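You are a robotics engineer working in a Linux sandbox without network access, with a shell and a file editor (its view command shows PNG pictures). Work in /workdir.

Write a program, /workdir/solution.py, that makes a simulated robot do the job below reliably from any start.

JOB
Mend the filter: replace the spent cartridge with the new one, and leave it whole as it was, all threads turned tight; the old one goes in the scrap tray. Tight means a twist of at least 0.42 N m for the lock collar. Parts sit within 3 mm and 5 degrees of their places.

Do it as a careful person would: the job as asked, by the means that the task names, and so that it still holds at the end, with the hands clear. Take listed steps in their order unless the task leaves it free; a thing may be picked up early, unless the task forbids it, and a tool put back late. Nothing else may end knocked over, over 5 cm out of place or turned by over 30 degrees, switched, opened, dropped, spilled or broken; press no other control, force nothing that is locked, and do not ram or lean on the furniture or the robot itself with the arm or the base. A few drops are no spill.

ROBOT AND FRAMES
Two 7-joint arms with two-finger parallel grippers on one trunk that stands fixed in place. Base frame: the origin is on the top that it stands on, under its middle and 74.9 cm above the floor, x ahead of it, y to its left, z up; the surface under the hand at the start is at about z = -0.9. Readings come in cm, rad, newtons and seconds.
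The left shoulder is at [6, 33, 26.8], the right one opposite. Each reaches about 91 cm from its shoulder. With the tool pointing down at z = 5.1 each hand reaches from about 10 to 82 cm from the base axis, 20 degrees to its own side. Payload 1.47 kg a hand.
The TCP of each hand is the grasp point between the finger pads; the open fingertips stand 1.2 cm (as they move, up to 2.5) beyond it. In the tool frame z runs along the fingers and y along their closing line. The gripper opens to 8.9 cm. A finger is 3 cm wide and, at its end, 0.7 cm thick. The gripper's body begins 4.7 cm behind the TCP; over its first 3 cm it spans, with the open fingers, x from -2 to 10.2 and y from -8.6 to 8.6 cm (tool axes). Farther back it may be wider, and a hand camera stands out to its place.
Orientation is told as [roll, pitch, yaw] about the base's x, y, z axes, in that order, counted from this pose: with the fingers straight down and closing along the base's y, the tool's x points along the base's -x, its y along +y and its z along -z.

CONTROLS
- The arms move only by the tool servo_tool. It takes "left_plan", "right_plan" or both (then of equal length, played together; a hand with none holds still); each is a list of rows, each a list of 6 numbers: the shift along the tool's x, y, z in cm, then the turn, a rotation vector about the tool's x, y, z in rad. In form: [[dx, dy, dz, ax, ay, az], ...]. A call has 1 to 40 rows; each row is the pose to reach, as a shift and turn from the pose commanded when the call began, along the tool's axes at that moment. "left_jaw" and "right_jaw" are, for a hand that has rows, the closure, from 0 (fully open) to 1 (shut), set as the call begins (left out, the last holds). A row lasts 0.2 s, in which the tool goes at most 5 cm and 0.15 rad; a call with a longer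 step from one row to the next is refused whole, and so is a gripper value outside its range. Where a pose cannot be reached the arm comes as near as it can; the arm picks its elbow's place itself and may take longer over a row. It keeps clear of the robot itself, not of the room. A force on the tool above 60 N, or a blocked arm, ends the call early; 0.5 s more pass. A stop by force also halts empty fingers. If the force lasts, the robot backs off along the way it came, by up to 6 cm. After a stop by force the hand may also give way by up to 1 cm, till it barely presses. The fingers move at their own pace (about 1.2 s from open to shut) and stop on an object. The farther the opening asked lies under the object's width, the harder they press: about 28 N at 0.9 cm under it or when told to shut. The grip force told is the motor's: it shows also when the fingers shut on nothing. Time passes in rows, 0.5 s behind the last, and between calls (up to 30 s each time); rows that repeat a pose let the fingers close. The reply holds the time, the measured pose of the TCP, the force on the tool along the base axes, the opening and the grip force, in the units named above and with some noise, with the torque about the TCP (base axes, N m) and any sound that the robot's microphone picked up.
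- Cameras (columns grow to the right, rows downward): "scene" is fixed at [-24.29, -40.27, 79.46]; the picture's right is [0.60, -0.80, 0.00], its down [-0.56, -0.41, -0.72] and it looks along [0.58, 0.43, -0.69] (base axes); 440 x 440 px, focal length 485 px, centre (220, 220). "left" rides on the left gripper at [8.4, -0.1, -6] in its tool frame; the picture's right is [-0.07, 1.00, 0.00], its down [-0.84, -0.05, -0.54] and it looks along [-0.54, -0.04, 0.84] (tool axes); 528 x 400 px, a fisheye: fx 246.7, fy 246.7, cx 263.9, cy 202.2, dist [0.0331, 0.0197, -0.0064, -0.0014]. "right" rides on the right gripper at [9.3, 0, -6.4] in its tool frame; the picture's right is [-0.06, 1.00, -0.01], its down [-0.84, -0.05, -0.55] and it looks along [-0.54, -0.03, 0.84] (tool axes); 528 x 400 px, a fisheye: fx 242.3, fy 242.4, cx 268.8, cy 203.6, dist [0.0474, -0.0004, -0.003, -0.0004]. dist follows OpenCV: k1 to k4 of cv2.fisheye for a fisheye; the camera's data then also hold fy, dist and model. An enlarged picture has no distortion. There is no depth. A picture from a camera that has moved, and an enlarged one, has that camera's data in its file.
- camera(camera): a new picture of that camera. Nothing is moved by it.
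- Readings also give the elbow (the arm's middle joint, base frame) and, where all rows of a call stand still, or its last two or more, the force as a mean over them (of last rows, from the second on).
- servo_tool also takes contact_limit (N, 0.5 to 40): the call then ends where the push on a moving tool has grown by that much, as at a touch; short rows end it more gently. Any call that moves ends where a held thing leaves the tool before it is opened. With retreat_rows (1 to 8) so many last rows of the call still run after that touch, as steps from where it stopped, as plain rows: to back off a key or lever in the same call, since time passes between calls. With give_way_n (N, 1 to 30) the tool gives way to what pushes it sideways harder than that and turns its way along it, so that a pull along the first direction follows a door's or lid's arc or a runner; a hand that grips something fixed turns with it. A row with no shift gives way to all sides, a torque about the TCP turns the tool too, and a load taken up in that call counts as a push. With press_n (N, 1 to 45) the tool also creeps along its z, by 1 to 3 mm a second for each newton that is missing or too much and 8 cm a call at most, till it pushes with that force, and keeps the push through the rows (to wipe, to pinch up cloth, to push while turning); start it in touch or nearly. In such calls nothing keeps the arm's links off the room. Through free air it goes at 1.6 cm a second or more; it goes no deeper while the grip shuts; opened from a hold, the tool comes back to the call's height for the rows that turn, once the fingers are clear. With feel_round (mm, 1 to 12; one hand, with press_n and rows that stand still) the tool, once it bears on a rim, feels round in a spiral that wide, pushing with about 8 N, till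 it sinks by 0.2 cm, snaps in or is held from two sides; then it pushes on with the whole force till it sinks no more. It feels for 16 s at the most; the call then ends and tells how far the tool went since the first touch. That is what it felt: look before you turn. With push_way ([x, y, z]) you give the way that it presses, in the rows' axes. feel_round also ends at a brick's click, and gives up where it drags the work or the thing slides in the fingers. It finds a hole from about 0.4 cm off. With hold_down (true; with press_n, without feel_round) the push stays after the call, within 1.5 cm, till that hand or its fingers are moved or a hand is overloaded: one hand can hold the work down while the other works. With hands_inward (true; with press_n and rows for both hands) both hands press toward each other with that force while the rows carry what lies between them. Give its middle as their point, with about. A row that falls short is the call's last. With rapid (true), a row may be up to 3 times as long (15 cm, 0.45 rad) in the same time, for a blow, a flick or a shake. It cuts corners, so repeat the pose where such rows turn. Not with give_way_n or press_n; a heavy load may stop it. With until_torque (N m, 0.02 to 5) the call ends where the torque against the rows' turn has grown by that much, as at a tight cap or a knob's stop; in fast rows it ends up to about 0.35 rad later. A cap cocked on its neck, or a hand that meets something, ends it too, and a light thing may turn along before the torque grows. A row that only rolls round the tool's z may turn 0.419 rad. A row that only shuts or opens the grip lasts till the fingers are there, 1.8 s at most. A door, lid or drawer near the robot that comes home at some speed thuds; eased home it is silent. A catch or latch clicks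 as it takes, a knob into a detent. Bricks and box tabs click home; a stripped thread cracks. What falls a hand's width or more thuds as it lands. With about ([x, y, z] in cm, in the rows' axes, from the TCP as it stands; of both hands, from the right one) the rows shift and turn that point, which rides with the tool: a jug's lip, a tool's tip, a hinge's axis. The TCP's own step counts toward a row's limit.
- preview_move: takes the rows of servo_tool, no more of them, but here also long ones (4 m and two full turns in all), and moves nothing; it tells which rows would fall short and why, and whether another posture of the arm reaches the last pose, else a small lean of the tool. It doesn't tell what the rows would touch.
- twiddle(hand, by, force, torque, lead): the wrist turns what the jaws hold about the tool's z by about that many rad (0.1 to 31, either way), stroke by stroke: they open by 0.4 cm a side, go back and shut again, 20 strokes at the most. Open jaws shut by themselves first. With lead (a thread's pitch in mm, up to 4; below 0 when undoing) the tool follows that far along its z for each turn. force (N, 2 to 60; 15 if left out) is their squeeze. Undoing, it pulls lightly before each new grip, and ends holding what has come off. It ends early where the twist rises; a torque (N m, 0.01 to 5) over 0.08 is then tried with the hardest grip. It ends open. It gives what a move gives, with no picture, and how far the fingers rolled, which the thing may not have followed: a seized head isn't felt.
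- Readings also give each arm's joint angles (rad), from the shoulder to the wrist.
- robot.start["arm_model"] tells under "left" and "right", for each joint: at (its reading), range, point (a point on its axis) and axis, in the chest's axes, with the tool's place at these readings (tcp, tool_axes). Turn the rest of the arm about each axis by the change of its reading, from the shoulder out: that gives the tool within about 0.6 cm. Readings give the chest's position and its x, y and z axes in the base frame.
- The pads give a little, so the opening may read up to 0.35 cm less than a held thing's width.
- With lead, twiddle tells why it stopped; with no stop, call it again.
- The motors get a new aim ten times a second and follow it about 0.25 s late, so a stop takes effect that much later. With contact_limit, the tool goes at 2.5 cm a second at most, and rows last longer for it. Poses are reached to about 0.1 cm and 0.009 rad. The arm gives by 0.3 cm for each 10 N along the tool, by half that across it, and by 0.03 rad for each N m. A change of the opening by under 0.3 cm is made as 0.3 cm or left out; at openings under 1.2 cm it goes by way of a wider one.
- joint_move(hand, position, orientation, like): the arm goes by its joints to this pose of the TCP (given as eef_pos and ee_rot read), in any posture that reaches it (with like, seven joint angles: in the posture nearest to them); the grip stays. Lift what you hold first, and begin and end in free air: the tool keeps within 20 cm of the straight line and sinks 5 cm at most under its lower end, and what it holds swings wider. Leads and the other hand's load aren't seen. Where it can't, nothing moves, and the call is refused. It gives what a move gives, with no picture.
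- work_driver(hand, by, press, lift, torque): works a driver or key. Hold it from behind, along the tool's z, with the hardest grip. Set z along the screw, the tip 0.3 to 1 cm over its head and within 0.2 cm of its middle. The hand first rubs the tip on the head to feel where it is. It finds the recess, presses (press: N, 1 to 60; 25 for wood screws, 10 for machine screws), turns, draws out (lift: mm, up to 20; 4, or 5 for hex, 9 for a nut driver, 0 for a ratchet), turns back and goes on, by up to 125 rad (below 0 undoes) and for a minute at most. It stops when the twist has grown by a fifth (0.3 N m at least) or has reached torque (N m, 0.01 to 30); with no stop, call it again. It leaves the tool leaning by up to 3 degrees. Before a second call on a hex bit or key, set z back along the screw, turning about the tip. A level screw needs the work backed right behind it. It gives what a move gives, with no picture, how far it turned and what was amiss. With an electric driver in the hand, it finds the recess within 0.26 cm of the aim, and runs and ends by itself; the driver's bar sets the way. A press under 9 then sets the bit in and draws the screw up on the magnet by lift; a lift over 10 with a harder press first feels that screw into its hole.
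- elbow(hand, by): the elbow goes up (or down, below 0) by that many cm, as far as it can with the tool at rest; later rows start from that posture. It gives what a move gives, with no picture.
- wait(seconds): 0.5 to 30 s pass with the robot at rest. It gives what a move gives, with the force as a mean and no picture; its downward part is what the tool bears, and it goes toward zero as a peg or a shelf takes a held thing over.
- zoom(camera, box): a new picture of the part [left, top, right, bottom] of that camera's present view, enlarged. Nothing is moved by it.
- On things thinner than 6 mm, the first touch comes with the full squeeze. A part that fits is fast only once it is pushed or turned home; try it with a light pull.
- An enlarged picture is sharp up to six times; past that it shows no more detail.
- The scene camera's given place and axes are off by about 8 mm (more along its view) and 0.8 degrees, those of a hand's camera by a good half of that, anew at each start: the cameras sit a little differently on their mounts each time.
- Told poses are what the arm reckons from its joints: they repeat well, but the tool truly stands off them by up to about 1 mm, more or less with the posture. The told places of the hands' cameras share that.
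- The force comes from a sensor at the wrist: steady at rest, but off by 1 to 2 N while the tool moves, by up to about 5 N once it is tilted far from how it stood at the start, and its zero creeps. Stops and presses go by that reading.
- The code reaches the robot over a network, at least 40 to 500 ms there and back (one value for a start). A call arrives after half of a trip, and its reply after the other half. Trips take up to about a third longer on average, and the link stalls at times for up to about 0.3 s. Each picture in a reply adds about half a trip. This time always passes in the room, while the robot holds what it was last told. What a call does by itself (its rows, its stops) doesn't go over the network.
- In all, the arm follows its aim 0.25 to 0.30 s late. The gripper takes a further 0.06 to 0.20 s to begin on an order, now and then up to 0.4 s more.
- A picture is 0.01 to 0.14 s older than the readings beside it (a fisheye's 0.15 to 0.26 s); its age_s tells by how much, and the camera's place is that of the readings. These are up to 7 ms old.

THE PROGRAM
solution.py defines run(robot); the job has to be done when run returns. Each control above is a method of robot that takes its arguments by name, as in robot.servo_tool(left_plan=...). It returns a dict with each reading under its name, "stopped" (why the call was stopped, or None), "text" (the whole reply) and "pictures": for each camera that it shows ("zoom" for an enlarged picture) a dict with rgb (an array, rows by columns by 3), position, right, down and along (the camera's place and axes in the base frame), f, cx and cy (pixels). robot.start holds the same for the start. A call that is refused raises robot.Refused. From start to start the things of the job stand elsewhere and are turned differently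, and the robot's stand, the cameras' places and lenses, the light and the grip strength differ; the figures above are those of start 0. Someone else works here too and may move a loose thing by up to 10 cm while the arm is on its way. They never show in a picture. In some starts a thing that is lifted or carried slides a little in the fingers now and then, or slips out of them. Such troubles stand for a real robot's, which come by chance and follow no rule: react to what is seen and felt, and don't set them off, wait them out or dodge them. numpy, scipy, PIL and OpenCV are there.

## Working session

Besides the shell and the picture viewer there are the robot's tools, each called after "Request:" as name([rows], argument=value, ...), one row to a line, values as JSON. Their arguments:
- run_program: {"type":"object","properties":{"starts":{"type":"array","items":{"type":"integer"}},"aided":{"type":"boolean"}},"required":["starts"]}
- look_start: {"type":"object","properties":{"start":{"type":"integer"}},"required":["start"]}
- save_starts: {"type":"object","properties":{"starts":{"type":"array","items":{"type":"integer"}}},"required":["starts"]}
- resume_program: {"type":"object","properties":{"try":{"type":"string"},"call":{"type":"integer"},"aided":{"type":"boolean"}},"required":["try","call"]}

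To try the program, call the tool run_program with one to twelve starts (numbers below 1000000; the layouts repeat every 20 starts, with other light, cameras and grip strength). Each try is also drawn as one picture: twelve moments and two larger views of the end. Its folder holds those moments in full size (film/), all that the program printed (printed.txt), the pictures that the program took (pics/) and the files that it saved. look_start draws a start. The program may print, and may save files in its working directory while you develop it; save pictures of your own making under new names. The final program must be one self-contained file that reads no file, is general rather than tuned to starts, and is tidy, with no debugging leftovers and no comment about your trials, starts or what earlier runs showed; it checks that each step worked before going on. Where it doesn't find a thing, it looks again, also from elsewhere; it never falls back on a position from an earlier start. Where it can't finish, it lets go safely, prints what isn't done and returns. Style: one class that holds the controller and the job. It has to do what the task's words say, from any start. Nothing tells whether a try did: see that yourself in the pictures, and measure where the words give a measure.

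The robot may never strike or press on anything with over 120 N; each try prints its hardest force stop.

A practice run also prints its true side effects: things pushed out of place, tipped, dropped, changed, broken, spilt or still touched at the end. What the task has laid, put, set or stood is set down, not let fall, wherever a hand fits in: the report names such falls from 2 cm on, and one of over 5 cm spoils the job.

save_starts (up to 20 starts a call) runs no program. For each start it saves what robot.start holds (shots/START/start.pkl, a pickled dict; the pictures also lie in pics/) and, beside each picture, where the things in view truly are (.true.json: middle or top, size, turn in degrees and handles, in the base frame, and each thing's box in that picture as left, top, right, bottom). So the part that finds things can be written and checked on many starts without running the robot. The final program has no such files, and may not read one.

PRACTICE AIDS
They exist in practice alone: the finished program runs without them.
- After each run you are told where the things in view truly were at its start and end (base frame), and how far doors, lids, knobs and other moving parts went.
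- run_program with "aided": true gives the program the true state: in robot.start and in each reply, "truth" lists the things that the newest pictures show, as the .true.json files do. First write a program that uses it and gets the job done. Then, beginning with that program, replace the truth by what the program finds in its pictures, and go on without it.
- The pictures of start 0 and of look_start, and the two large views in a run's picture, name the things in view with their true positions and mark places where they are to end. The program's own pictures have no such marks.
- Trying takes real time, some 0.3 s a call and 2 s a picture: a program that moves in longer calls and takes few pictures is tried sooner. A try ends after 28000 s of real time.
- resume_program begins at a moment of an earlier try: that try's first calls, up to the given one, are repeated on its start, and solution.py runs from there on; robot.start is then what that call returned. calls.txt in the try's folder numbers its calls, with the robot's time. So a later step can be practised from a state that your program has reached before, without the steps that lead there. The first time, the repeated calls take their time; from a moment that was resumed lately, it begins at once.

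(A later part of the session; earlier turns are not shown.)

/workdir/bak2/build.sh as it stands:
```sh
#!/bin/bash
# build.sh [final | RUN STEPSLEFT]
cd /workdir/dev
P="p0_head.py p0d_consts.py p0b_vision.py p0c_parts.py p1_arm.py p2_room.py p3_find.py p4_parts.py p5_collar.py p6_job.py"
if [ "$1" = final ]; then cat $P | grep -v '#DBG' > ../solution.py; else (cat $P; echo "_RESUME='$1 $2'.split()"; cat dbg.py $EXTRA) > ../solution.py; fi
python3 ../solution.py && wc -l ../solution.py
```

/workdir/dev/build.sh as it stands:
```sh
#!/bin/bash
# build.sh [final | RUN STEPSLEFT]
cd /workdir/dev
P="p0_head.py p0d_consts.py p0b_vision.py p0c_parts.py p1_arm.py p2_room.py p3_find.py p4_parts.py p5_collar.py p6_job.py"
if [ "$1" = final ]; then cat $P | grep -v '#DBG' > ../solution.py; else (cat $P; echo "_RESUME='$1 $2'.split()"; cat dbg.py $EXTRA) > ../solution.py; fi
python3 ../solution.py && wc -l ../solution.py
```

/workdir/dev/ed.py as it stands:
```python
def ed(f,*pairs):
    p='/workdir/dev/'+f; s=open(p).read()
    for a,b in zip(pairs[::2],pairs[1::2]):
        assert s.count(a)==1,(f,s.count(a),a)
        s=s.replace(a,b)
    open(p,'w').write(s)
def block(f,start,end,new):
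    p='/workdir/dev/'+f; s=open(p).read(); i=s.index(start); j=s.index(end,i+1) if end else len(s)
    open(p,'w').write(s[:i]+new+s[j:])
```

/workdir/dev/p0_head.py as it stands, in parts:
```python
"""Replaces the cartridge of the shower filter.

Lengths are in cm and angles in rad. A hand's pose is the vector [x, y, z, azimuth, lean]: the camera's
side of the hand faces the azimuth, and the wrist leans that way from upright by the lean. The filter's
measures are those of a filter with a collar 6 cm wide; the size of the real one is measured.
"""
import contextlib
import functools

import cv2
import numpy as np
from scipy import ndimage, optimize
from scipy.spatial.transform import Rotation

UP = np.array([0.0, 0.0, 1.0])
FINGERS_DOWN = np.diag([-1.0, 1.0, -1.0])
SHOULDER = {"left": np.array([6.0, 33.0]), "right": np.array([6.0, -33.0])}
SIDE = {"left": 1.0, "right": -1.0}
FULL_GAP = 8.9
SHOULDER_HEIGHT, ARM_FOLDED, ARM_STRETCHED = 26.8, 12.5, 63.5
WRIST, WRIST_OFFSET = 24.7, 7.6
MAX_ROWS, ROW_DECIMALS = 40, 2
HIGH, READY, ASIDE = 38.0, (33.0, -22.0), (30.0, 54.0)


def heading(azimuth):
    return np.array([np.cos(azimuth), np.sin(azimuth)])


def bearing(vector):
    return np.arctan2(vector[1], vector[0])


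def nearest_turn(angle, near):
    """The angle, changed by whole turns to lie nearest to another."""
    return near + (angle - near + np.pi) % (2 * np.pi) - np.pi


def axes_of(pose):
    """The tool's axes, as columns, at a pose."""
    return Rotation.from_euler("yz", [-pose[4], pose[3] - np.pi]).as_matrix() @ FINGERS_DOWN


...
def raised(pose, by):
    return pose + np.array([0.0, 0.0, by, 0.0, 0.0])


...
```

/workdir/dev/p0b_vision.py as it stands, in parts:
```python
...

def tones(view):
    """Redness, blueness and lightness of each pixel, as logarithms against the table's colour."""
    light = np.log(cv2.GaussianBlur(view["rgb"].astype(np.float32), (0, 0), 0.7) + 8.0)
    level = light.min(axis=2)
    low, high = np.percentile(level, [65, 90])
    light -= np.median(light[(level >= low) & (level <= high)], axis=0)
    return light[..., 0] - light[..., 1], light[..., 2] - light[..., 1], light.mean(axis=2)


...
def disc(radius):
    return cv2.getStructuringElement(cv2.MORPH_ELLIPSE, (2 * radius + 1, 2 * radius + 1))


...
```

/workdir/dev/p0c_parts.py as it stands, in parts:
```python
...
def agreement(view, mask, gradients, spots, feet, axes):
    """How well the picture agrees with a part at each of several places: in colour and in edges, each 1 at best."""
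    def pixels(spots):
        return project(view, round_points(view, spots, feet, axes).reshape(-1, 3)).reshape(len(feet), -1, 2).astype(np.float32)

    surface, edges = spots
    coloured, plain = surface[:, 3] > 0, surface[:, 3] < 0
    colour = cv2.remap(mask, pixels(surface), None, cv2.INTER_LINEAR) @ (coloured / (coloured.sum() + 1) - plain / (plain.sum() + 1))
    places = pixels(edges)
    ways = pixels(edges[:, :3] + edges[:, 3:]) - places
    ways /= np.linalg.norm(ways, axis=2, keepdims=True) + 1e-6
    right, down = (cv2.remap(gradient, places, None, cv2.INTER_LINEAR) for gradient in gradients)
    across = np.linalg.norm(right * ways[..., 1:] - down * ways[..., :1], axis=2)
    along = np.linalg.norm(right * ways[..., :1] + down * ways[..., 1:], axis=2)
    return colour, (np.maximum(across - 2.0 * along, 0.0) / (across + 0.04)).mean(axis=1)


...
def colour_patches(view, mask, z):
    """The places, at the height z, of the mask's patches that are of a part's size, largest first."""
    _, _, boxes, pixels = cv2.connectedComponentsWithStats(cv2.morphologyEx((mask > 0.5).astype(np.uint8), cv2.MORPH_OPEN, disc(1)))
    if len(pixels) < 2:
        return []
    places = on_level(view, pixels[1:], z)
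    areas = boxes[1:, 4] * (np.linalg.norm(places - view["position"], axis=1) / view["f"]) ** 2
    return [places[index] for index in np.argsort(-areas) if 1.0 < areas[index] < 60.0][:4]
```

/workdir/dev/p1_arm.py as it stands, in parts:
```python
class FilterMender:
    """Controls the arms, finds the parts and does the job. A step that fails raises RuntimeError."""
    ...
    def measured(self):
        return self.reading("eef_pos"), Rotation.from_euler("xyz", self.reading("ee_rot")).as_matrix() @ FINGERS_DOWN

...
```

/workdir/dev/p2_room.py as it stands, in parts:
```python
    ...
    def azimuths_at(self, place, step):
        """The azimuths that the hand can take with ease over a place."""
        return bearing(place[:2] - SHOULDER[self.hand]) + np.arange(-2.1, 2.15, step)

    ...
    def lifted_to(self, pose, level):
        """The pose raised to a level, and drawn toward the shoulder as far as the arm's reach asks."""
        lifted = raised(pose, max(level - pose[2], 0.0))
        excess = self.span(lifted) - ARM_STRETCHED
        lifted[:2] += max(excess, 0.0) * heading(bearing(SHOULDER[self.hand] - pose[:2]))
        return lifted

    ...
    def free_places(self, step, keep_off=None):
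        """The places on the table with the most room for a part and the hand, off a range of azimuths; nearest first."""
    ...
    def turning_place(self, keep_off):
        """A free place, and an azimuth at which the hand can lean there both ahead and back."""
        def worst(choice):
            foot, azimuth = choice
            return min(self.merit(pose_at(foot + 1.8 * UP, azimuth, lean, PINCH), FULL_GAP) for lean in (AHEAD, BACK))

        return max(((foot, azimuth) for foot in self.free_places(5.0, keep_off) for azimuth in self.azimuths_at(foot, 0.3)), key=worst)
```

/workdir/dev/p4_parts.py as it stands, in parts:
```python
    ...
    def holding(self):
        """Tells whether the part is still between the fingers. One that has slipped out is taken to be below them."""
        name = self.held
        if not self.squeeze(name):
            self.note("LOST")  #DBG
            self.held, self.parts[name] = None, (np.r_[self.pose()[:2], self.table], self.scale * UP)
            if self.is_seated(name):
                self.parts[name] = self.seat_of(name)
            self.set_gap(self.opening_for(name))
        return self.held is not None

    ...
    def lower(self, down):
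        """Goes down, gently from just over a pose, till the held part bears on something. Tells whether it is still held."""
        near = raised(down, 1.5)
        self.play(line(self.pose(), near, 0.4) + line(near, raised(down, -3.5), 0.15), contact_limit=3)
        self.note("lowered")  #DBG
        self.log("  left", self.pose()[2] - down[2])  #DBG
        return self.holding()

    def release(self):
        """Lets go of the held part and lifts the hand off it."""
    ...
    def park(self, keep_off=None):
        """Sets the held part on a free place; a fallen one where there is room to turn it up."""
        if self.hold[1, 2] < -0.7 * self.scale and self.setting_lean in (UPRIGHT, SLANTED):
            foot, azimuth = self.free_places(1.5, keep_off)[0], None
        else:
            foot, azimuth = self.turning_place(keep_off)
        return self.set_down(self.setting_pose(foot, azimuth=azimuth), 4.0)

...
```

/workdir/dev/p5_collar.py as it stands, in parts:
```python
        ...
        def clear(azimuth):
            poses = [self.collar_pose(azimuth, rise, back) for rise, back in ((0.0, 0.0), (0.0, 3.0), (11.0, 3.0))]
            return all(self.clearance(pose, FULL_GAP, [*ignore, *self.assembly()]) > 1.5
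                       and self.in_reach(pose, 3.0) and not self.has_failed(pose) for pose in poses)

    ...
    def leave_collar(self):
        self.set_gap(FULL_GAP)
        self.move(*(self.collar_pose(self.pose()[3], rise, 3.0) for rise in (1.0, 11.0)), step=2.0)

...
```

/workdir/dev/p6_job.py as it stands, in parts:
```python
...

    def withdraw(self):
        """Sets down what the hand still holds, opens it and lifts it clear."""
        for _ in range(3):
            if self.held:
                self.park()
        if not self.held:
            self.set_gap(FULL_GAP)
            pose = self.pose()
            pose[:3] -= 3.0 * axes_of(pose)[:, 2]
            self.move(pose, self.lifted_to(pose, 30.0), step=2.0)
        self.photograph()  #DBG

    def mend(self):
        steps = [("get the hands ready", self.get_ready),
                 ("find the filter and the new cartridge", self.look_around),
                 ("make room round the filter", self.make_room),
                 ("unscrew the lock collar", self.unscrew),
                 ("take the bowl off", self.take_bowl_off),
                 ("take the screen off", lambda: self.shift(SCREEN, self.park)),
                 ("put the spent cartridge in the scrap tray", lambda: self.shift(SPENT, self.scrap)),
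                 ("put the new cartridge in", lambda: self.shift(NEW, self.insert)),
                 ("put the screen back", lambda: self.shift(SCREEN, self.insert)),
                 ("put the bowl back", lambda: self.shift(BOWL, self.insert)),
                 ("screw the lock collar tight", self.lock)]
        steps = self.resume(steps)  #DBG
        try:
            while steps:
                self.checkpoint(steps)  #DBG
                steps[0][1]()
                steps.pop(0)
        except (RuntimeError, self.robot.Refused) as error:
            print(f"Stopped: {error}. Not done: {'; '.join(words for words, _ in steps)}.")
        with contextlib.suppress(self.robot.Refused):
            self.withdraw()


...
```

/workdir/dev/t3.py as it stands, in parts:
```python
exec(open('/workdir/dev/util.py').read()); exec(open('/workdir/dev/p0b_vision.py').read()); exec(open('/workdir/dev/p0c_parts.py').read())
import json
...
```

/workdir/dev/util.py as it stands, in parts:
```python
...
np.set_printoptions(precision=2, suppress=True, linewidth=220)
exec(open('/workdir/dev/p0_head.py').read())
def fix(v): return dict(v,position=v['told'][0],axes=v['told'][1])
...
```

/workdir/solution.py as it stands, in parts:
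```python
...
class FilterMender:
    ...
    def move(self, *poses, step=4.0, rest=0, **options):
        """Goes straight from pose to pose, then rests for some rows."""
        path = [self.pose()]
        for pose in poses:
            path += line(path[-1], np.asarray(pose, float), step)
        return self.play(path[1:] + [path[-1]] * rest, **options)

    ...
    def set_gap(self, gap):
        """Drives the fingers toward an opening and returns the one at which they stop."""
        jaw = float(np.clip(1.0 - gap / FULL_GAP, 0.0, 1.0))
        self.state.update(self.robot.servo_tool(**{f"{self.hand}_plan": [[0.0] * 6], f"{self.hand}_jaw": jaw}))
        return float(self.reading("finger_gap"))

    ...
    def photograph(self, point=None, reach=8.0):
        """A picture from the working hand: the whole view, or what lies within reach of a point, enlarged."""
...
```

```bash
cd /workdir && head -32 runs/037_start108/log.txt | cut -c1-170;  head -24 runs/038_start100/log.txt | cut -c1-170
```

```text
[1 429]       T new cartridge [27.3, 13.2, 7.4] tilt 0 [3.2, 11.6]
[1 429]       T filter bowl [21.3, -0.3, 4.2] tilt 0 [-0.7, 9.1]
[1 429]       T lock collar [21.3, -0.3, 0.3] tilt 0 [-0.7, 1.3]
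[1 429]       T scrap tray [23.6, 32.7, 0.9] tilt 0 [-0.7, 2.5]
[1 429]       T leaflet [60.8, 8.3, 13.0] tilt 0 [-0.7, 26.7]
[1 429] == 3 put the screen back call 0
[3 432]       T sediment screen [44.4, 14.7, 0.8] tilt 0 [-0.7, 2.2]
[3 432]   fit screen 0 0.0 [40.16  3.77 -0.65] [-0.   -0.    0.96]
[4 432]   fit screen 1 0.18 [44.39 14.61 -0.65] [-0.    0.    0.96]
[5 432]   fit screen 2 0.21 [44.4  14.6  -0.65] [-0.    0.    0.96]
[5 432]   bore 0.01 [-0.    0.    0.96]
[7 439]   fit screen 3 0.15 [44.43 14.76 -0.65] [-0.    0.    0.96]
[7 439]   bore -0.02 [-0.    0.    0.96]
[11 445]    gripped [43.7  14.37  2.3 ] F [-0.3 -0.7  2.3] gap 2.76 26.3 REL (array([-0.04,  0.  , -0.03]), 0)
[12 448]       T sediment screen [44.3, 14.8, 3.2] tilt 0 [1.7, 4.6]
[14 449]    carry [43.62 14.43  4.68] F [-1.2 -0.3 -0.4] gap 2.76 25.9 REL (array([-0.03, -0.04, -0.05]), 0)
[15 452]       T sediment screen [37.9, 2.7, 4.8] tilt 0 [3.4, 6.3]
[16 452]    carried [37.35  2.08  6.33] F [-1.5  0.1 -0.8] gap 2.76 26.3 REL (array([ 0.  , -0.01,  0.02]), 0)
[18 457]       T sediment screen [38.0, 2.7, 0.8] tilt 0 [-0.7, 2.2]
[18 457]   short [37.4   2.06 -1.05  0.84 -0.5 ] [37.44  2.13  2.28  0.84 -0.5 ] stopped in row 20 (right hand): TOUCH
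[19 457]    lowered [37.44  2.13  2.28] F [-1.2 -0.1  0.1] gap 2.76 26.1 REL (array([-0.  ,  0.03, -0.04]), 0)
[19 457]   left -0.02
[25 464]   fit screen 9 0.24 [37.94  2.6  -0.65] [-0.    0.    0.96]
[25 464]   bore 0.04 [-0.    0.    0.96]
[26 466]   elbow -9.0 [ 15.91 -24.89  53.7 ] [ 0.58  0.27  0.26  2.2  -0.1   0.68 -0.38] [0.02 0.   0.05] None
[30 472]    gripped [37.95  2.59  2.44] F [ 0.6  0.2 -0.1] gap 2.76 25.2 REL (array([-0.01, -0.05, -0.01]), 0)
[31 474]       T sediment screen [37.9, 2.7, 3.3] tilt 0 [1.8, 4.7]
[33 475]    carry [37.9   2.57  4.91] F [ 0.6  0.1 -0.6] gap 2.76 25.0 REL (array([ 0.12, -0.03,  0.06]), 0)
[34 479]       T sediment screen [27.4, 13.2, 15.4] tilt 0 [13.9, 16.8]
[35 479]    carried [27.43 13.13 17.01] F [ 0.   0.5 -0.8] gap 2.76 25.0 REL (array([ 0.05, -0.05, -0.04]), 0)
[37 482]       T sediment screen [27.4, 13.3, 12.8] tilt 0 [11.4, 14.2]
[37 482]   short [27.45 13.16  9.17  1.29  0.  ] [27.44 13.22 14.43  1.28 -0.  ] stopped in row 9 (right hand): TOUCH
[1 379]       T new cartridge [22.2, -19.1, 3.7] tilt 0 [-0.9, 8.2]
[1 379]       T sediment screen [35.9, 0.2, 0.6] tilt 90 [-1.5, 2.7]
[1 379]       T filter bowl [20.8, 10.2, 4.4] tilt 0 [-0.9, 9.6]
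[1 379]       T lock collar [20.7, 10.1, 0.1] tilt 0 [-0.9, 1.2]
[1 379]       T scrap tray [37.8, 16.5, 0.6] tilt 0 [-0.9, 2.1]
[1 379]       T leaflet [46.2, -24.3, 12.6] tilt 0 [-0.9, 26.0]
[1 379] == 5 put the spent cartridge in the scrap tray call 0
[2 382]   elbow -26.38 [ 27.99 -34.59  46.8 ] [ 2.98 -0.67 -2.77  2.62 -1.16 -0.89 -0.22] [0.1  0.03 0.13] None
[4 387] ! UNWIND [ 2.41  0.53 -1.92  1.67 -2.64 -1.66  2.24]
[5 394]   unwound [ 0.6  -0.62 -0.14  2.15 -0.08  1.61 -2.31] None
[9 404]       T spent cartridge [20.7, -4.9, 7.8] tilt 0 [3.2, 12.3]
[9 404]    gripped [20.67 -4.84  8.97] F [ 0.3 -0.6  0.2] gap 3.81 23.0 REL (array([-0.02,  0.04, -0.06]), 0)
[10 407]       T spent cartridge [20.7, -4.9, 12.5] tilt 0 [7.9, 17.0]
[12 408]    carry [20.68 -4.85 13.65] F [ 0.1 -0.8 -0.5] gap 3.81 23.2 REL (array([-0.01,  0.03,  0.02]), 0)
[13 409]   elbow 10.03 [ -0.3  -36.69  55.69] [ 0.77 -0.41  0.33  2.7   0.18  0.83 -0.44] [ 0.01  0.   -0.02] None
[14 413]       T spent cartridge [37.6, 15.4, 13.0] tilt 0 [8.4, 17.5]
[15 413]    carried [37.57 15.48 14.15] F [ 0.1 -0.6 -0.4] gap 3.81 23.8 REL (array([-0.05, -0.06, -0.08]), 0)
[17 414]   tray {'middle': array([37.89, 16.57]), 'turn': np.float64(0.23873742808922882), 'half': array([5.82, 6.63]), 'floor': np.float64(-0.6201743463147051), 'top': n
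[18 414]    carry [37.56 15.47 14.15] F [ 0.1 -0.5 -0.3] gap 3.81 22.8 REL (array([-0.03, -0.05,  0.02]), 0)
[19 416]       T spent cartridge [37.9, 16.5, 8.9] tilt 0 [4.4, 13.5]
[20 416]    carried [37.89 16.61 10.14] F [ 0.6 -0.5 -1. ] gap 3.81 23.9 REL (array([-0.06,  0.03,  0.01]), 0)
[22 422]       T spent cartridge [37.9, 16.6, 4.1] tilt 0 [-0.5, 8.6]
[22 422]   short [37.89 16.61  2.11  1.45  0.  ] [37.91 16.67  5.26  1.45  0.  ] stopped in row 21 (right hand): TOUCH
[23 422]    lowered [37.91 16.67  5.26] F [ 0.2 -0.7  0.1] gap 3.81 23.2 REL (array([-0.03,  0.  , -0.07]), 0)
```

```bash
cd /workdir && cat > dev/x5.py <<'E'
_r0=FilterMender.resume
def _r1(self,steps):
    s=_r0(self,steps); self.state.update(self.robot.start); self.aim['right']=self.measured(); self.azimuth['right']=1.42
    return s
FilterMender.resume=_r1
_cp=FilterMender.checkpoint
def _cp2(self,steps):
    _cp(self,steps)
    if len(steps)==2: raise RuntimeError('enough')
FilterMender.checkpoint=_cp2
E
EXTRA=x5.py dev/build.sh 033_start104 3
```

```text
1272 ../solution.py
```

Request:
resume_program(try="033_start104", call=333, aided=true)

```text
start 104: the program ran to its end; ended at 810 s after 64 calls; force stops 0; side effects: none; picture: runs/039_start104/film.png
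truly, at the start (base frame, cm): new cartridge middle [30.1, -12.3, 4.1], turned 24.0 degrees; filter bowl middle [28.6, -1.1, 10.2], turned -98.0 degrees; lock collar middle [28.6, -1.1, 4.8], turned -98.0 degrees; scrap top [27.3, 19.9, 0.0], turned -55.0 degrees; scrap tray middle [27.3, 19.9, 1.0], turned -55.0 degrees; leaflet middle [49.2, -15.4, 13.2], turned -110.0 degrees
truly, at the end (base frame, cm): new cartridge middle [28.6, -1.1, 8.2], turned 135.0 degrees; sediment screen middle [28.5, -1.1, 11.6], turned -11.0 degrees; filter bowl middle [18.1, -11.5, 4.8], turned -101.0 degrees; lock collar middle [18.1, -11.5, 0.6], turned 141.0 degrees; spent cartridge middle [27.3, 20.0, 4.5], turned -102.0 degrees; scrap top [27.3, 19.9, 0.0], turned -55.0 degrees; leaflet middle [49.2, -15.4, 13.2], turned -110.0 degrees; scrap tray middle [27.3, 19.9, 1.0], turned -55.0 degrees
Stopped: enough. Not done: put the bowl back; screw the lock collar tight.
```

```bash
cd /workdir && head -90 runs/039_start104/log.txt | cut -c1-170
```

```text
[1 668]       T new cartridge [28.6, -1.1, 8.2] tilt 0 [3.7, 12.8]
[1 668]       T filter bowl [18.1, -11.5, 4.8] tilt 0 [-0.4, 10.1]
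[1 668]       T lock collar [18.1, -11.5, 0.6] tilt 0 [-0.4, 1.7]
[1 668]       T scrap tray [27.3, 19.9, 1.0] tilt 0 [-0.4, 2.5]
[1 668]       T leaflet [49.2, -15.4, 13.2] tilt 0 [-0.4, 26.9]
[1 668] == 3 put the screen back call 0
[3 672]   fit screen 0 0.0 [17.92  6.02 -0.49] [ 0.   -0.    1.03]
[4 672]       T spent cartridge [27.3, 20.0, 4.5] tilt 0 [0.0, 9.0]
[4 672]   fit screen 1 -1.0 None None
[6 679]   fit screen 2 0.0 [17.43  5.75 -0.49] [ 0.   -0.    1.03]
[7 679]       T sediment screen [24.6, 52.3, 1.1] tilt 90 [-0.7, 2.9]
[7 679]   fit screen 3 -1.0 None None
[8 682]   elbow -11.99 [ -7.78 -41.9   51.61] [ 0.55 -0.76 -0.05  2.23 -0.04  1.67 -2.38] [ 0.05 -0.03 -0.03] None
[10 685]   fit screen 4 0.0 [18.41  5.06 -0.49] [ 0.   -0.    1.03]
[11 685]   fit screen 5 0.12 [25.8 51.7  1. ] [-0.93  0.45  0.  ]
[12 685]   fit screen 6 0.27 [26.04 51.9   1.  ] [-0.94  0.42  0.  ]
[12 685]   bore 1.39 [-0.94  0.42  0.  ]
[13 690] ! FETCH screen
[14 692]   elbow 24.03 [-3.91 29.39 54.6 ] [-0.44 -0.53 -0.19  2.09 -0.1   1.58 -2.61] [ 0.01 -0.01  0.02] None
[17 704]   fit screen 7 0.45 [23.22 53.35  1.  ] [ 0.95 -0.4   0.  ]
[17 704]   bore -0.03 [-0.95  0.4  -0.  ]
[18 707]   elbow -13.97 [ 3.73 25.31 55.51] [-1.09 -0.44  0.3   2.93  0.22  0.64  1.74] [-0.02 -0.01 -0.03] None
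[21 714]       T sediment screen [24.8, 52.6, 1.1] tilt 89 [-0.8, 2.9]
[22 714]    gripped [24.03 53.01  2.83] F [-0.5 -0.4  0.1] gap 2.93 23.7 REL (array([-0.22, -0.09,  0.01]), 89)
[23 717]       T sediment screen [24.8, 52.6, 3.6] tilt 89 [1.7, 5.4]
[25 718]    carry [24.01 53.01  5.36] F [-0.2 -0.6 -0.2] gap 2.93 23.2 REL (array([-0.22, -0.08,  0.05]), 89)
[26 728]       T sediment screen [39.0, 26.3, 3.7] tilt 61 [1.3, 6.0]
[27 731]       T sediment screen [38.6, 23.9, 4.8] tilt 1 [3.3, 6.4]
[28 731]    carried [39.48 25.52  5.71] F [-0.7 -0.6  0.2] gap 2.93 24.0 REL (array([-0.24,  0.04,  0.05]), 1)
[30 737]       T sediment screen [38.6, 24.0, 1.3] tilt 1 [-0.3, 2.8]
[30 737]   short [39.47 25.54 -1.63 -2.07 -1.07] [39.5  25.61  2.13 -2.07 -1.07] stopped in row 17 (left hand): TOUCH
[31 737]    lowered [39.5  25.61  2.13] F [-0.2 -0.2  0.9] gap 2.93 23.8 REL (array([-0.12,  0.02,  0.09]), 1)
[31 737]   left 0.4
[33 740]       T sediment screen [38.6, 24.0, 1.1] tilt 0 [-0.4, 2.7]
[39 756]   fit screen 13 0.35 [38.57 24.08 -0.49] [ 0.   -0.    1.03]
[39 756]   bore -0.03 [ 0.   -0.    1.03]
[43 763]    gripped [38.52 24.1   2.68] F [ 0.2 -0.3  0. ] gap 2.96 25.6 REL (array([-0.04, -0.01, -0.04]), 0)
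[44 767]       T sediment screen [38.5, 24.0, 3.6] tilt 0 [2.1, 5.2]
[46 768]    carry [38.56 24.05  5.16] F [-0.2 -0.3 -0.6] gap 2.96 25.9 REL (array([-0.1 , -0.  , -0.06]), 0)
[47 773]       T sediment screen [28.6, -1.2, 16.8] tilt 0 [15.2, 18.3]
[48 773]    carried [28.61 -1.13 18.34] F [ 0.5 -0.3  0.2] gap 2.96 25.6 REL (array([-0.  , -0.03, -0.08]), 0)
[50 780]       T sediment screen [28.6, -1.1, 11.6] tilt 0 [10.1, 13.2]
[50 780]   short [28.59 -1.07 10.31  0.81  0.  ] [28.59 -1.07 13.19  0.81 -0.  ] stopped in row 23 (right hand): TOUCH
[51 780]    lowered [28.59 -1.07 13.19] F [ 0.2 -0.4  0.5] gap 2.96 25.9 REL (array([-0.03,  0.03, -0.03]), 0)
[51 780]   left -0.03
[53 787]   pressed 6 [ 0.09  0.05 -0.05  0.   -0.  ] [0.6 0.1 4.8]
[54 792]   pressed 2 [-0.05 -0.04 -0.06  0.    0.  ] [ 0.5 -0.9  2.3]
[55 792]    seated [28.54 -1.11 13.16] F [ 0.5 -0.9  2.3] gap 2.96 25.6 REL (array([-0.03, -0.03, -0.06]), 0)
[61 804]   short [28.6  -1.06 12.59  0.81  0.  ] [28.67 -1.09 15.62  0.8   0.  ] stopped in row 12 (right hand): TOUCH
[62 805]   top 0.03
[62 805] == 2 put the bowl back call 61
```

```bash
cd /workdir && rm -rf bak3 && mkdir bak3 && cp dev/p*.py bak3/ && dev/build.sh final && sed -n 195,215p runs/026_start75/calls.txt | cut -c1-260; ls runs/026_start75; python3 -m pyflakes solution.py; awk '{ if (length($0)>130) print NR": "length($0)}' solution.py; grep -n -B3 -A1 -E '^(NEW, SPENT|RIVETS|def colour_mask|class )|# -----' solution.py | cut -c1-100
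```

```text
1165 ../solution.py
195 361.5 s servo_tool
196 361.5 s zoom
197 364.4 s servo_tool
198 364.4 s zoom
199 365.2 s servo_tool
200 369.3 s servo_tool
201 369.4 s zoom
202 370.2 s servo_tool
203 374.8 s servo_tool
204 379.4 s servo_tool
205 379.4 s zoom
206 380.9 s servo_tool
207 382.9 s servo_tool
208 382.9 s zoom
209 384.2 s servo_tool
210 385.8 s servo_tool
211 388.9 s servo_tool
212 389.7 s servo_tool
213 392.9 s servo_tool
214 392.9 s zoom
215 394.7 s servo_tool
calls.txt
film
film.png
log.txt
pics
printed.txt
solution.py
state1.pkl
state10.pkl
state11.pkl
state2.pkl
state3.pkl
state4.pkl
state5.pkl
state6.pkl
state7.pkl
state8.pkl
state9.pkl
views.pkl
106: 131
127: 131
355: 133
391: 132
658: 135
747: 131
749: 132
93-    return view["position"] + ways * ((z - view["position"][2]) / np.minimum(ways[:, 2:], -1e-3))
94-
95-
96:NEW, SPENT, SCREEN, BOWL = "new cartridge", "spent cartridge", "screen", "bowl"
97-# Each part is round. Its outline runs through corners (height, radius, colour), where the colour
--
130-                 (5.5, 0, -10, 2.5), (-3.6, 0, -10, 2.5), (0, 0, -12, 4.5), (0, 0, -18, 5.0), (0
131-
132-
133:RIVETS = np.array([[5.0, 3.5], [-5.0, 3.5], [-5.0, -3.5], [5.0, -3.5]])
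134-RIVET_HEIGHT, PLATE_HEIGHT = 0.65, 0.6
--
296-    return values[:5], values[5:], int((np.linalg.norm(misses(values), axis=1) < 0.2).sum())
297-
298-
299:def colour_mask(view, name):
300-    """How well each pixel matches a part's telling colour, from 0 to 1."""
--
396-    return [places[index] for index in np.argsort(-areas) if 1.0 < areas[index] < 60.0][:4]
397-
398-
399:class FilterMender:
400-    """Controls the arms, finds the parts and does the job. A step that fails raises RuntimeErro
--
418-        self.held = self.hold = self.setting_lean = None
419-        self.collar_offset, self.loose_turn = np.zeros(2), 0.0
420-
421:    # ---------------------------------------------------------------- the arm
422-
--
497-        self.state.update(self.robot.servo_tool(**{f"{self.hand}_plan": [[0.0] * 6], f"{self.han
498-        return float(self.reading("finger_gap"))
499-
500:    # ---------------------------------------------------------------- the camera
501-
--
515-        view = dict(view, tool=(place, axes), told=(view["position"], np.c_[view["right"], view[
516-        return corrected(view, self.mount_error[self.hand])
517-
518:    # ---------------------------------------------------------------- keeping clear
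519-
--
657-
658-        return max(((foot, azimuth) for foot in self.free_places(5.0, keep_off) for azimuth in s
659-
660:    # ---------------------------------------------------------------- finding things
661-
--
792-        """The names of the filter's fixed parts and of those that sit in it."""
793-        return ["housing", "plate", *filter(self.is_seated, self.parts)]
794-
795:    # ---------------------------------------------------------------- handling parts
796-
--
967-        if not any((self.held or self.pick(name)) and put() for _ in range(8)):
968-            raise RuntimeError(f"the {name} couldn't be put in its place")
969-
970:    # ---------------------------------------------------------------- the lock collar
971-
--
1086-        self.leave_collar()
1087-        return False
1088-
1089:    # ---------------------------------------------------------------- the job
1090-
python3.13: No module named pyflakes
```

```bash
cd /workdir && cat > /tmp/e.py <<'E'
exec(open('dev/ed.py').read())
head=open('dev/p0_head.py').read()
geo=head[head.index('def heading'):]
open('dev/p0_head.py','w').write('''"""Replaces the cartridge of the shower filter.

Lengths are in cm and angles in rad. A hand's pose is the vector [x, y, z, azimuth, lean]: the camera's
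side of the hand faces the azimuth, and the wrist leans that way from upright by the lean. The filter's
measures are those of a filter with a collar 6 cm wide; the size of the real one is measured.
"""
import contextlib
import functools

import cv2
import numpy as np
from scipy import ndimage, optimize
from scipy.spatial.transform import Rotation

# -------------------------------------------------------------------- the robot

UP = np.array([0.0, 0.0, 1.0])
FINGERS_DOWN = np.diag([-1.0, 1.0, -1.0])
SIDE = {"left": 1.0, "right": -1.0}
SHOULDER = {"left": np.array([6.0, 33.0]), "right": np.array([6.0, -33.0])}
SHOULDER_HEIGHT, ARM_FOLDED, ARM_STRETCHED = 26.8, 12.5, 63.5
WRIST, WRIST_OFFSET = 24.7, 7.6
FULL_GAP, FINGERTIP = 8.9, 2.45
MAX_ROWS, ROW_DECIMALS = 40, 2
# A height that is clear of everything on the table, and the places where the right and the left hand wait.
HIGH, READY, ASIDE = 38.0, (33.0, -22.0), (30.0, 54.0)
# The points of the tool that go on the axis of the collar, and on that of another part.
PAD, PINCH = np.array([-0.4, 0.0, 1.3]), np.array([0.0, 0.0, 1.8])
# Leans with which a part is gripped, and for each the lean with which it is then set down.
UPRIGHT, SLANTED, AHEAD, BACK = 0.0, -0.5, 0.5, -1.07
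SETTING_LEAN = {UPRIGHT: UPRIGHT, SLANTED: SLANTED, AHEAD: BACK, BACK: AHEAD}
COLLAR_LEAN = 0.83
# The robot's own pillars on the table: (x, y, radius, top).
PILLARS = [(0.0, 0.0, 5.0, 14.0), (4.5, 0.0, 3.5, 13.0), (-1.0, 0.0, 3.0, 80.0),
           (6.0, 33.0, 10.0, 35.0), (6.0, -33.0, 10.0, 35.0)]
# Balls that fill the gripper and the wrist, in the tool's axes: (x, y, z, radius).
HAND = np.array([(0, 6.5, -5.8, 2.0), (0, -6.5, -5.8, 2.0), (0, 3, -7, 2.5), (0, -3, -7, 2.5), (9.3, 0, -7, 2.3),
                 (5.5, 0, -10, 2.5), (-3.6, 0, -10, 2.5), (0, 0, -12, 4.5), (0, 0, -18, 5.0), (0, 0, -25, 6.0)])

# -------------------------------------------------------------------- the filter

RIVETS = np.array([[5.0, 3.5], [-5.0, 3.5], [-5.0, -3.5], [5.0, -3.5]])
PLATE_HALF = np.array([6.0, 4.5])
PLATE_HEIGHT, RIVET_HEIGHT, FILTER_HEIGHT = 0.6, 0.65, 15.4
COLLAR_WIDTH, COLLAR_HEIGHT, PITCH = 6.0, 5.1, 0.3
# Twists in N m: the one aimed at, and the one that will do if the pads slip on the collar.
TIGHT, FIRM = 0.75, 0.55

NEW, SPENT, SCREEN, BOWL = "new cartridge", "spent cartridge", "screen", "bowl"
# Each part is round. Its outline runs through corners (height, radius, colour), where the colour says
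# whether the stretch up to that corner has the part's telling colour (1), hasn't (-1) or may have (0).
CARTRIDGE = np.array([(0.0, 0.0, 0), (0.05, 1.85, -1), (1.35, 1.83, -1), (5.0, 1.82, 1), (5.85, 1.85, -1),
                      (6.1, 1.62, -1), (6.2, 1.0, -1), (6.65, 1.02, 0), (8.6, 1.02, -1), (8.78, 0.85, -1),
                      (8.8, 0.0, -1)])
SHAPE = {NEW: CARTRIDGE,
         SPENT: np.abs(CARTRIDGE),
         SCREEN: np.array([(0.0, 0.0, 0), (0.02, 1.45, 1), (0.65, 1.43, 1), (2.2, 1.43, -1), (2.85, 1.45, 1),
                           (2.99, 1.33, 1), (3.0, 0.0, 0)]),
         BOWL: np.array([(0.0, 0.0, 0), (0.01, 2.95, 0), (1.95, 2.95, 0), (2.0, 2.25, 1), (2.5, 2.25, 1),
                         (7.8, 2.25, -1), (8.2, 2.25, -1), (8.68, 1.95, -1), (8.7, 0.95, -1), (10.1, 0.95, 0),
                         (10.19, 0.85, -1), (10.2, 0.0, -1)])}
WIDTH = {NEW: 3.7, SPENT: 3.7, SCREEN: 2.9, BOWL: 4.5}
# The height of a part's foot over the table when it sits in the filter.
SEAT = {NEW: 4.0, SPENT: 4.0, SCREEN: 10.2, BOWL: 5.2}
# Heights over a part's foot: of its coloured band, and of the point that is gripped.
BAND = {NEW: 3.2, SPENT: 3.2, SCREEN: 1.5, BOWL: 1.2}
GRIP = {NEW: 3.8, SPENT: 3.8, SCREEN: 1.3, BOWL: 5.3}
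# Heights of a part over its seat: where it is well clear, and below which it has entered and can't fall off.
CLEAR = {NEW: 4.5, SPENT: 4.5, SCREEN: 5.0, BOWL: 12.0}
ENTERED = {NEW: 1.05, SCREEN: 2.2, BOWL: 0.7}
# The least score at which a match in a picture is taken for the part.
LIKELY = 0.12


# -------------------------------------------------------------------- geometry

''')
open('dev/p0d_consts.py','w').write(geo)
block('p0b_vision.py','RIVETS = ','def tones','# -------------------------------------------------------------------- the fixed things in pictures\n\n')
s=open('dev/p0c_parts.py').read()
open('dev/p0c_parts.py','w').write('# -------------------------------------------------------------------- the loose parts in pictures\n\n'+s)
ed('p0c_parts.py','''    colour = cv2.remap(mask, pixels(surface), None, cv2.INTER_LINEAR) @ (coloured / (coloured.sum() + 1) - plain / (plain.sum() + 1))
''','''    weights = coloured / (coloured.sum() + 1) - plain / (plain.sum() + 1)
    colour = cv2.remap(mask, pixels(surface), None, cv2.INTER_LINEAR) @ weights
''','''    _, _, boxes, pixels = cv2.connectedComponentsWithStats(cv2.morphologyEx((mask > 0.5).astype(np.uint8), cv2.MORPH_OPEN, disc(1)))
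''','''    solid = cv2.morphologyEx((mask > 0.5).astype(np.uint8), cv2.MORPH_OPEN, disc(1))
    _, _, boxes, pixels = cv2.connectedComponentsWithStats(solid)
''')
ed('p2_room.py','''        return max(((foot, azimuth) for foot in self.free_places(5.0, keep_off) for azimuth in self.azimuths_at(foot, 0.3)), key=worst)
''','''        feet = self.free_places(5.0, keep_off)
        return max(((foot, azimuth) for foot in feet for azimuth in self.azimuths_at(foot, 0.3)), key=worst)
''')
ed('p4_parts.py','''            self.note("LOST")  #DBG
''','''            self.note("LOST")  #DBG
            print(f"The {name} slipped out of the fingers.")
''')
ed('p5_collar.py','''                    self.leave_collar()
                    return turned > 10.0
''','''                    print(f"The lock collar stands fast at {twist:.2f} N m, after {turned / (2 * np.pi):.1f} turns.")
                    self.leave_collar()
                    return turned > 10.0
''')
block('p6_job.py','    def withdraw','    def mend','''    def withdraw(self):
        """Sets down what the hand still holds, opens it and lifts it clear."""
        for _ in range(3):
            if self.held:
                self.park()
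        if self.held and self.lower(raised(self.pose(), self.table + 3.0 - self.pose()[2])):
            self.release()
        self.set_gap(FULL_GAP)
        pose = self.pose()
        pose[:3] -= 3.0 * axes_of(pose)[:, 2]
        self.move(pose, self.lifted_to(pose, 30.0), step=2.0)
        self.photograph()  #DBG

''')
ed('p6_job.py','except (RuntimeError, self.robot.Refused) as error','except (RuntimeError, ValueError, self.robot.Refused) as error')
E
python3 /tmp/e.py && dev/build.sh final && python3 - <<'E'
import ast,re
s=open('/workdir/solution.py').read(); t=ast.parse(s)
names=[n.name for n in ast.walk(t) if isinstance(n,ast.FunctionDef)]+[x.id for n in t.body if isinstance(n,ast.Assign) for x in ast.walk(n.targets[0]) if isinstance(x,ast.Name)]
print([n for n in names if len(re.findall(r'\b'+n+r'\b',s))<2])
print(set(re.findall(r'self\.(\w+)',s))-set(names))
E
grep -n -i -E 'dbg|truth|open\(|pickle|log\(' solution.py
```

```text
1183 ../solution.py
['__init__']
{'state', 'plate', 'mount', 'mount_error', 'parts', 'tray', 'scale', 'aim', 'setting_lean', 'unreached', 'ready', 'hold', 'leaflet', 'azimuth', 'loose_turn', 'collar_offset', 'hand', 'axis', 'held', 'table', 'robot'}
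151:    light = np.log(cv2.GaussianBlur(view["rgb"].astype(np.float32), (0, 0), 0.7) + 8.0)
356:    light = cv2.GaussianBlur(np.log(view["rgb"].astype(np.float32) + 20.0), (0, 0), blur)
```

Request:
run_program(starts=[200,201,202,203,204,205,206,207,208,209,210,211])

```text
start 200: the program ran to its end; ended at 797 s after 383 calls; force stops 0; side effects: none; picture: runs/040_start200/film.png
truly, at the start (base frame, cm): new cartridge middle [22.2, -19.1, 3.7], turned -70.0 degrees; filter bowl middle [20.7, -5.0, 9.7], turned -104.0 degrees; lock collar middle [20.7, -5.0, 4.4], turned -104.0 degrees; scrap top [37.8, 16.5, -0.5], turned -76.0 degrees; leaflet middle [46.2, -24.3, 12.6], turned -115.0 degrees; scrap tray middle [37.8, 16.5, 0.6], turned -76.0 degrees
truly, at the end (base frame, cm): new cartridge middle [20.7, -5.0, 7.8], turned -76.0 degrees; filter bowl middle [20.7, -5.0, 9.7], turned -104.0 degrees; lock collar middle [20.7, -5.0, 4.4], turned -44.0 degrees; scrap top [37.8, 16.5, -0.5], turned -76.0 degrees; leaflet middle [46.2, -24.3, 12.6], turned -115.0 degrees; scrap tray middle [37.8, 16.5, 0.6], turned -76.0 degrees
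The lock collar stands fast at 0.78 N m, after 3.3 turns.

start 201: the program ran to its end; ended at 772 s after 400 calls; force stops 0; side effects: none; picture: runs/040_start201/film.png
truly, at the start (base frame, cm): new cartridge middle [25.8, -5.4, 3.7], turned 171.0 degrees; filter bowl middle [24.1, 2.9, 9.2], turned -84.0 degrees; lock collar middle [24.1, 2.9, 4.3], turned -84.0 degrees; scrap top [25.6, 22.2, 0.0], turned -104.0 degrees; leaflet middle [50.4, 3.7, 12.6], turned -97.0 degrees; scrap tray middle [25.6, 22.2, 1.1], turned -104.0 degrees
truly, at the end (base frame, cm): new cartridge middle [24.1, 2.9, 7.4], turned -154.0 degrees; filter bowl middle [24.1, 2.8, 9.2], turned -84.0 degrees; lock collar middle [24.1, 2.9, 4.3], turned -60.0 degrees; spent cartridge middle [25.9, 22.2, 4.1], turned -87.0 degrees; scrap top [25.6, 22.2, 0.0], turned -104.0 degrees; leaflet middle [50.4, 3.7, 12.6], turned -97.0 degrees; scrap tray middle [25.6, 22.2, 1.1], turned -104.0 degrees
The lock collar stands fast at 0.77 N m, after 2.5 turns.

start 202: the program ran to its end; ended at 698 s after 361 calls; force stops 0; side effects: none; picture: runs/040_start202/film.png
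truly, at the start (base frame, cm): new cartridge middle [26.8, -25.0, 3.3], turned 132.0 degrees; filter bowl middle [22.9, -4.0, 8.7], turned -85.0 degrees; lock collar middle [22.9, -4.0, 3.9], turned -85.0 degrees; scrap top [12.7, 6.8, -0.4], turned -87.0 degrees; leaflet middle [53.4, -10.4, 12.3], turned -103.0 degrees
truly, at the end (base frame, cm): new cartridge middle [22.9, -4.0, 7.0], turned 129.0 degrees; filter bowl middle [23.0, -4.0, 8.7], turned -85.0 degrees; lock collar middle [22.9, -4.0, 3.9], turned -69.0 degrees; spent cartridge middle [12.8, 6.9, 3.7], turned -56.0 degrees; scrap top [12.7, 6.8, -0.4], turned -87.0 degrees; leaflet middle [53.4, -10.4, 12.3], turned -103.0 degrees; scrap tray middle [12.7, 6.8, 0.7], turned -87.0 degrees
The lock collar stands fast at 0.96 N m, after 3.4 turns.

start 203: the program ran to its end; ended at 687 s after 356 calls; force stops 0; side effects: none; picture: runs/040_start203/film.png
truly, at the start (base frame, cm): new cartridge middle [34.9, -2.4, 4.1], turned 44.0 degrees; filter bowl middle [35.4, -11.5, 10.2], turned -80.0 degrees; lock collar middle [35.4, -11.5, 4.8], turned -80.0 degrees; scrap top [26.8, 11.4, -0.1], turned -106.0 degrees; leaflet middle [66.2, -5.9, 12.9], turned -63.0 degrees; scrap tray middle [26.8, 11.4, 1.0], turned -106.0 degrees
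truly, at the end (base frame, cm): new cartridge middle [35.3, -11.4, 8.3], turned 69.0 degrees; filter bowl middle [35.3, -11.4, 10.2], turned -77.0 degrees; lock collar middle [35.4, -11.5, 4.8], turned -82.0 degrees; spent cartridge middle [26.8, 11.5, 4.5], turned -75.0 degrees; scrap top [26.8, 11.4, -0.1], turned -106.0 degrees; leaflet middle [66.2, -5.9, 12.9], turned -63.0 degrees; scrap tray middle [26.8, 11.4, 1.0], turned -106.0 degrees
The new cartridge slipped out of the fingers.
The lock collar stands fast at 0.82 N m, after 2.7 turns.

start 204: the program ran to its end; ended at 733 s after 418 calls; force stops 0; side effects: none; picture: runs/040_start204/film.png
truly, at the start (base frame, cm): new cartridge middle [30.1, -12.3, 4.1], turned 24.0 degrees; filter bowl middle [28.6, -1.1, 10.2], turned -98.0 degrees; lock collar middle [28.6, -1.1, 4.8], turned -98.0 degrees; scrap top [27.3, 19.9, 0.0], turned -55.0 degrees; leaflet middle [49.2, -15.4, 13.2], turned -110.0 degrees; scrap tray middle [27.3, 19.9, 1.0], turned -55.0 degrees
truly, at the end (base frame, cm): new cartridge middle [28.6, -1.1, 8.2], turned 20.0 degrees; filter bowl middle [28.6, -1.1, 10.2], turned -98.0 degrees; lock collar middle [28.6, -1.1, 4.8], turned -99.0 degrees; spent cartridge middle [27.3, 19.9, 4.5], turned -94.0 degrees; scrap top [27.3, 19.9, 0.0], turned -55.0 degrees; leaflet middle [49.2, -15.4, 13.2], turned -110.0 degrees; scrap tray middle [27.3, 19.9, 1.0], turned -55.0 degrees
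The lock collar stands fast at 0.75 N m, after 2.6 turns.

start 205: the program ran to its end; ended at 913 s after 383 calls; force stops 0; side effects: none; picture: runs/040_start205/film.png
truly, at the start (base frame, cm): new cartridge middle [43.8, -22.7, 4.2], turned 73.0 degrees; filter bowl middle [28.1, 0.6, 10.1], turned -76.0 degrees; lock collar middle [28.1, 0.6, 4.9], turned -76.0 degrees; scrap top [31.9, 15.5, 0.1], turned -79.0 degrees; scrap tray middle [31.9, 15.5, 1.2], turned -79.0 degrees; leaflet middle [58.3, 6.5, 14.1], turned -63.0 degrees
truly, at the end (base frame, cm): new cartridge middle [28.1, 0.6, 8.2], turned 72.0 degrees; filter bowl middle [28.0, 0.6, 10.1], turned -85.0 degrees; lock collar middle [28.1, 0.6, 4.9], turned -76.0 degrees; spent cartridge middle [31.8, 15.4, 4.5], turned -106.0 degrees; scrap top [31.9, 15.5, 0.1], turned -79.0 degrees; scrap tray middle [31.9, 15.5, 1.2], turned -79.0 degrees; leaflet middle [58.3, 6.5, 14.1], turned -63.0 degrees
The lock collar stands fast at 0.94 N m, after 3.3 turns.

start 206: the program ran to its end; ended at 732 s after 355 calls; force stops 0; side effects: none; picture: runs/040_start206/film.png
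truly, at the start (base frame, cm): new cartridge middle [19.1, -5.2, 3.2], turned -146.0 degrees; filter bowl middle [29.4, 10.0, 8.8], turned -87.0 degrees; lock collar middle [29.4, 10.0, 3.9], turned -87.0 degrees; scrap top [29.0, 32.7, -0.6], turned -85.0 degrees; leaflet middle [59.6, 11.6, 12.0], turned -76.0 degrees
truly, at the end (base frame, cm): new cartridge middle [29.4, 10.0, 7.0], turned -148.0 degrees; filter bowl middle [29.4, 10.0, 8.8], turned -87.0 degrees; lock collar middle [29.4, 10.0, 3.9], turned -76.0 degrees; spent cartridge middle [29.1, 32.8, 3.6], turned -87.0 degrees; scrap top [29.0, 32.7, -0.6], turned -85.0 degrees; leaflet middle [59.6, 11.6, 12.0], turned -76.0 degrees; scrap tray middle [29.0, 32.7, 0.6], turned -85.0 degrees
The lock collar stands fast at 0.78 N m, after 3.5 turns.

start 207: the program ran to its end; ended at 728 s after 361 calls; force stops 0; side effects: none; picture: runs/040_start207/film.png
truly, at the start (base frame, cm): new cartridge middle [28.4, -0.7, 3.4], turned 67.0 degrees; filter bowl middle [20.7, 5.5, 9.0], turned -92.0 degrees; lock collar middle [20.7, 5.5, 4.1], turned -92.0 degrees; scrap top [26.1, 22.4, -0.3], turned -52.0 degrees; leaflet middle [49.2, -5.8, 11.5], turned -88.0 degrees
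truly, at the end (base frame, cm): new cartridge middle [20.7, 5.4, 7.2], turned 61.0 degrees; filter bowl middle [20.7, 5.4, 9.0], turned -67.0 degrees; lock collar middle [20.7, 5.5, 4.1], turned 13.0 degrees; spent cartridge middle [26.0, 22.4, 3.8], turned -116.0 degrees; scrap top [26.1, 22.4, -0.3], turned -52.0 degrees; leaflet middle [49.2, -5.8, 11.5], turned -88.0 degrees; scrap tray middle [26.1, 22.4, 0.8], turned -52.0 degrees
The lock collar stands fast at 0.79 N m, after 3.3 turns.

start 208: the program ran to its end; ended at 378 s after 175 calls; force stops 0; side effects: none; picture: runs/040_start208/film.png
truly, at the start (base frame, cm): new cartridge middle [39.5, -7.2, 3.6], turned 115.0 degrees; filter bowl middle [27.3, 13.2, 9.2], turned -79.0 degrees; lock collar middle [27.3, 13.2, 4.2], turned -79.0 degrees; scrap top [23.6, 32.7, -0.2], turned -97.0 degrees; leaflet middle [60.8, 8.3, 13.0], turned -70.0 degrees
truly, at the end (base frame, cm): new cartridge middle [39.5, -7.2, 3.6], turned 115.0 degrees; sediment screen middle [37.8, 4.3, 0.8], turned -126.0 degrees; filter bowl middle [21.3, -0.2, 4.2], turned -97.0 degrees; lock collar middle [21.3, -0.2, 0.3], turned -101.0 degrees; spent cartridge middle [28.7, -10.8, 3.6], turned -117.0 degrees; scrap top [23.6, 32.7, -0.2], turned -97.0 degrees; leaflet middle [60.8, 8.3, 13.0], turned -70.0 degrees; scrap tray middle [23.6, 32.7, 0.9], turned -97.0 degrees
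Stopped: the spent cartridge couldn't be put in its place. Not done: put the spent cartridge in the scrap tray; put the new cartridge in; put the screen back; put the bowl back; screw the lock collar tight.

start 209: the program ran to its end; ended at 1104 s after 650 calls; force stops 0; side effects: none; picture: runs/040_start209/film.png
truly, at the start (base frame, cm): new cartridge middle [33.3, -17.9, 3.9], turned -5.0 degrees; filter bowl middle [30.8, -8.4, 10.1], turned -94.0 degrees; lock collar middle [30.8, -8.4, 4.7], turned -94.0 degrees; scrap top [28.9, 8.7, -0.3], turned -70.0 degrees; leaflet middle [56.9, -20.2, 12.8], turned -96.0 degrees; scrap tray middle [28.9, 8.7, 0.7], turned -70.0 degrees
truly, at the end (base frame, cm): new cartridge middle [30.8, -8.3, 8.1], turned -6.0 degrees; filter bowl middle [30.7, -8.4, 10.1], turned -119.0 degrees; lock collar middle [30.8, -8.4, 4.7], turned -55.0 degrees; spent cartridge middle [28.9, 8.8, 4.3], turned -95.0 degrees; scrap top [28.9, 8.7, -0.3], turned -70.0 degrees; leaflet middle [56.9, -20.2, 12.8], turned -96.0 degrees; scrap tray middle [28.9, 8.7, 0.7], turned -70.0 degrees
The lock collar stands fast at 1.03 N m, after 3.1 turns.

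start 210: the program ran to its end; ended at 798 s after 343 calls; force stops 0; side effects: none; picture: runs/040_start210/film.png
truly, at the start (base frame, cm): new cartridge middle [37.8, -8.8, 4.6], turned 23.0 degrees; filter bowl middle [31.0, -3.3, 10.9], turned -94.0 degrees; lock collar middle [31.0, -3.3, 5.3], turned -94.0 degrees; scrap top [35.1, 24.6, 0.2], turned -62.0 degrees; leaflet middle [62.1, -15.4, 13.5], turned -91.0 degrees; scrap tray middle [35.1, 24.6, 1.4], turned -62.0 degrees
truly, at the end (base frame, cm): new cartridge middle [31.0, -3.4, 8.8], turned 30.0 degrees; filter bowl middle [31.0, -3.4, 10.9], turned -105.0 degrees; lock collar middle [31.0, -3.3, 5.3], turned -50.0 degrees; spent cartridge middle [35.2, 24.5, 5.0], turned -98.0 degrees; scrap top [35.1, 24.6, 0.2], turned -62.0 degrees; leaflet middle [62.1, -15.4, 13.5], turned -91.0 degrees; scrap tray middle [35.1, 24.6, 1.4], turned -62.0 degrees
The lock collar stands fast at 0.82 N m, after 2.9 turns.

start 211: the program ran to its end; ended at 716 s after 347 calls; force stops 0; side effects: none; picture: runs/040_start211/film.png
truly, at the start (base frame, cm): new cartridge middle [39.1, -3.8, 4.5], turned -116.0 degrees; filter bowl middle [29.2, 8.3, 10.5], turned -83.0 degrees; lock collar middle [29.2, 8.3, 5.2], turned -83.0 degrees; scrap top [27.2, 33.2, 0.3], turned -82.0 degrees; leaflet middle [56.4, 15.4, 12.9], turned -84.0 degrees; scrap tray middle [27.2, 33.2, 1.4], turned -82.0 degrees
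truly, at the end (base frame, cm): new cartridge middle [29.2, 8.4, 8.6], turned -155.0 degrees; filter bowl middle [29.2, 8.3, 10.5], turned -85.0 degrees; lock collar middle [29.2, 8.3, 5.2], turned -40.0 degrees; spent cartridge middle [27.4, 33.3, 4.8], turned -81.0 degrees; scrap top [27.2, 33.2, 0.3], turned -82.0 degrees; leaflet middle [56.4, 15.4, 12.9], turned -84.0 degrees; scrap tray middle [27.2, 33.2, 1.4], turned -82.0 degrees
The lock collar stands fast at 0.80 N m, after 3.1 turns.
```

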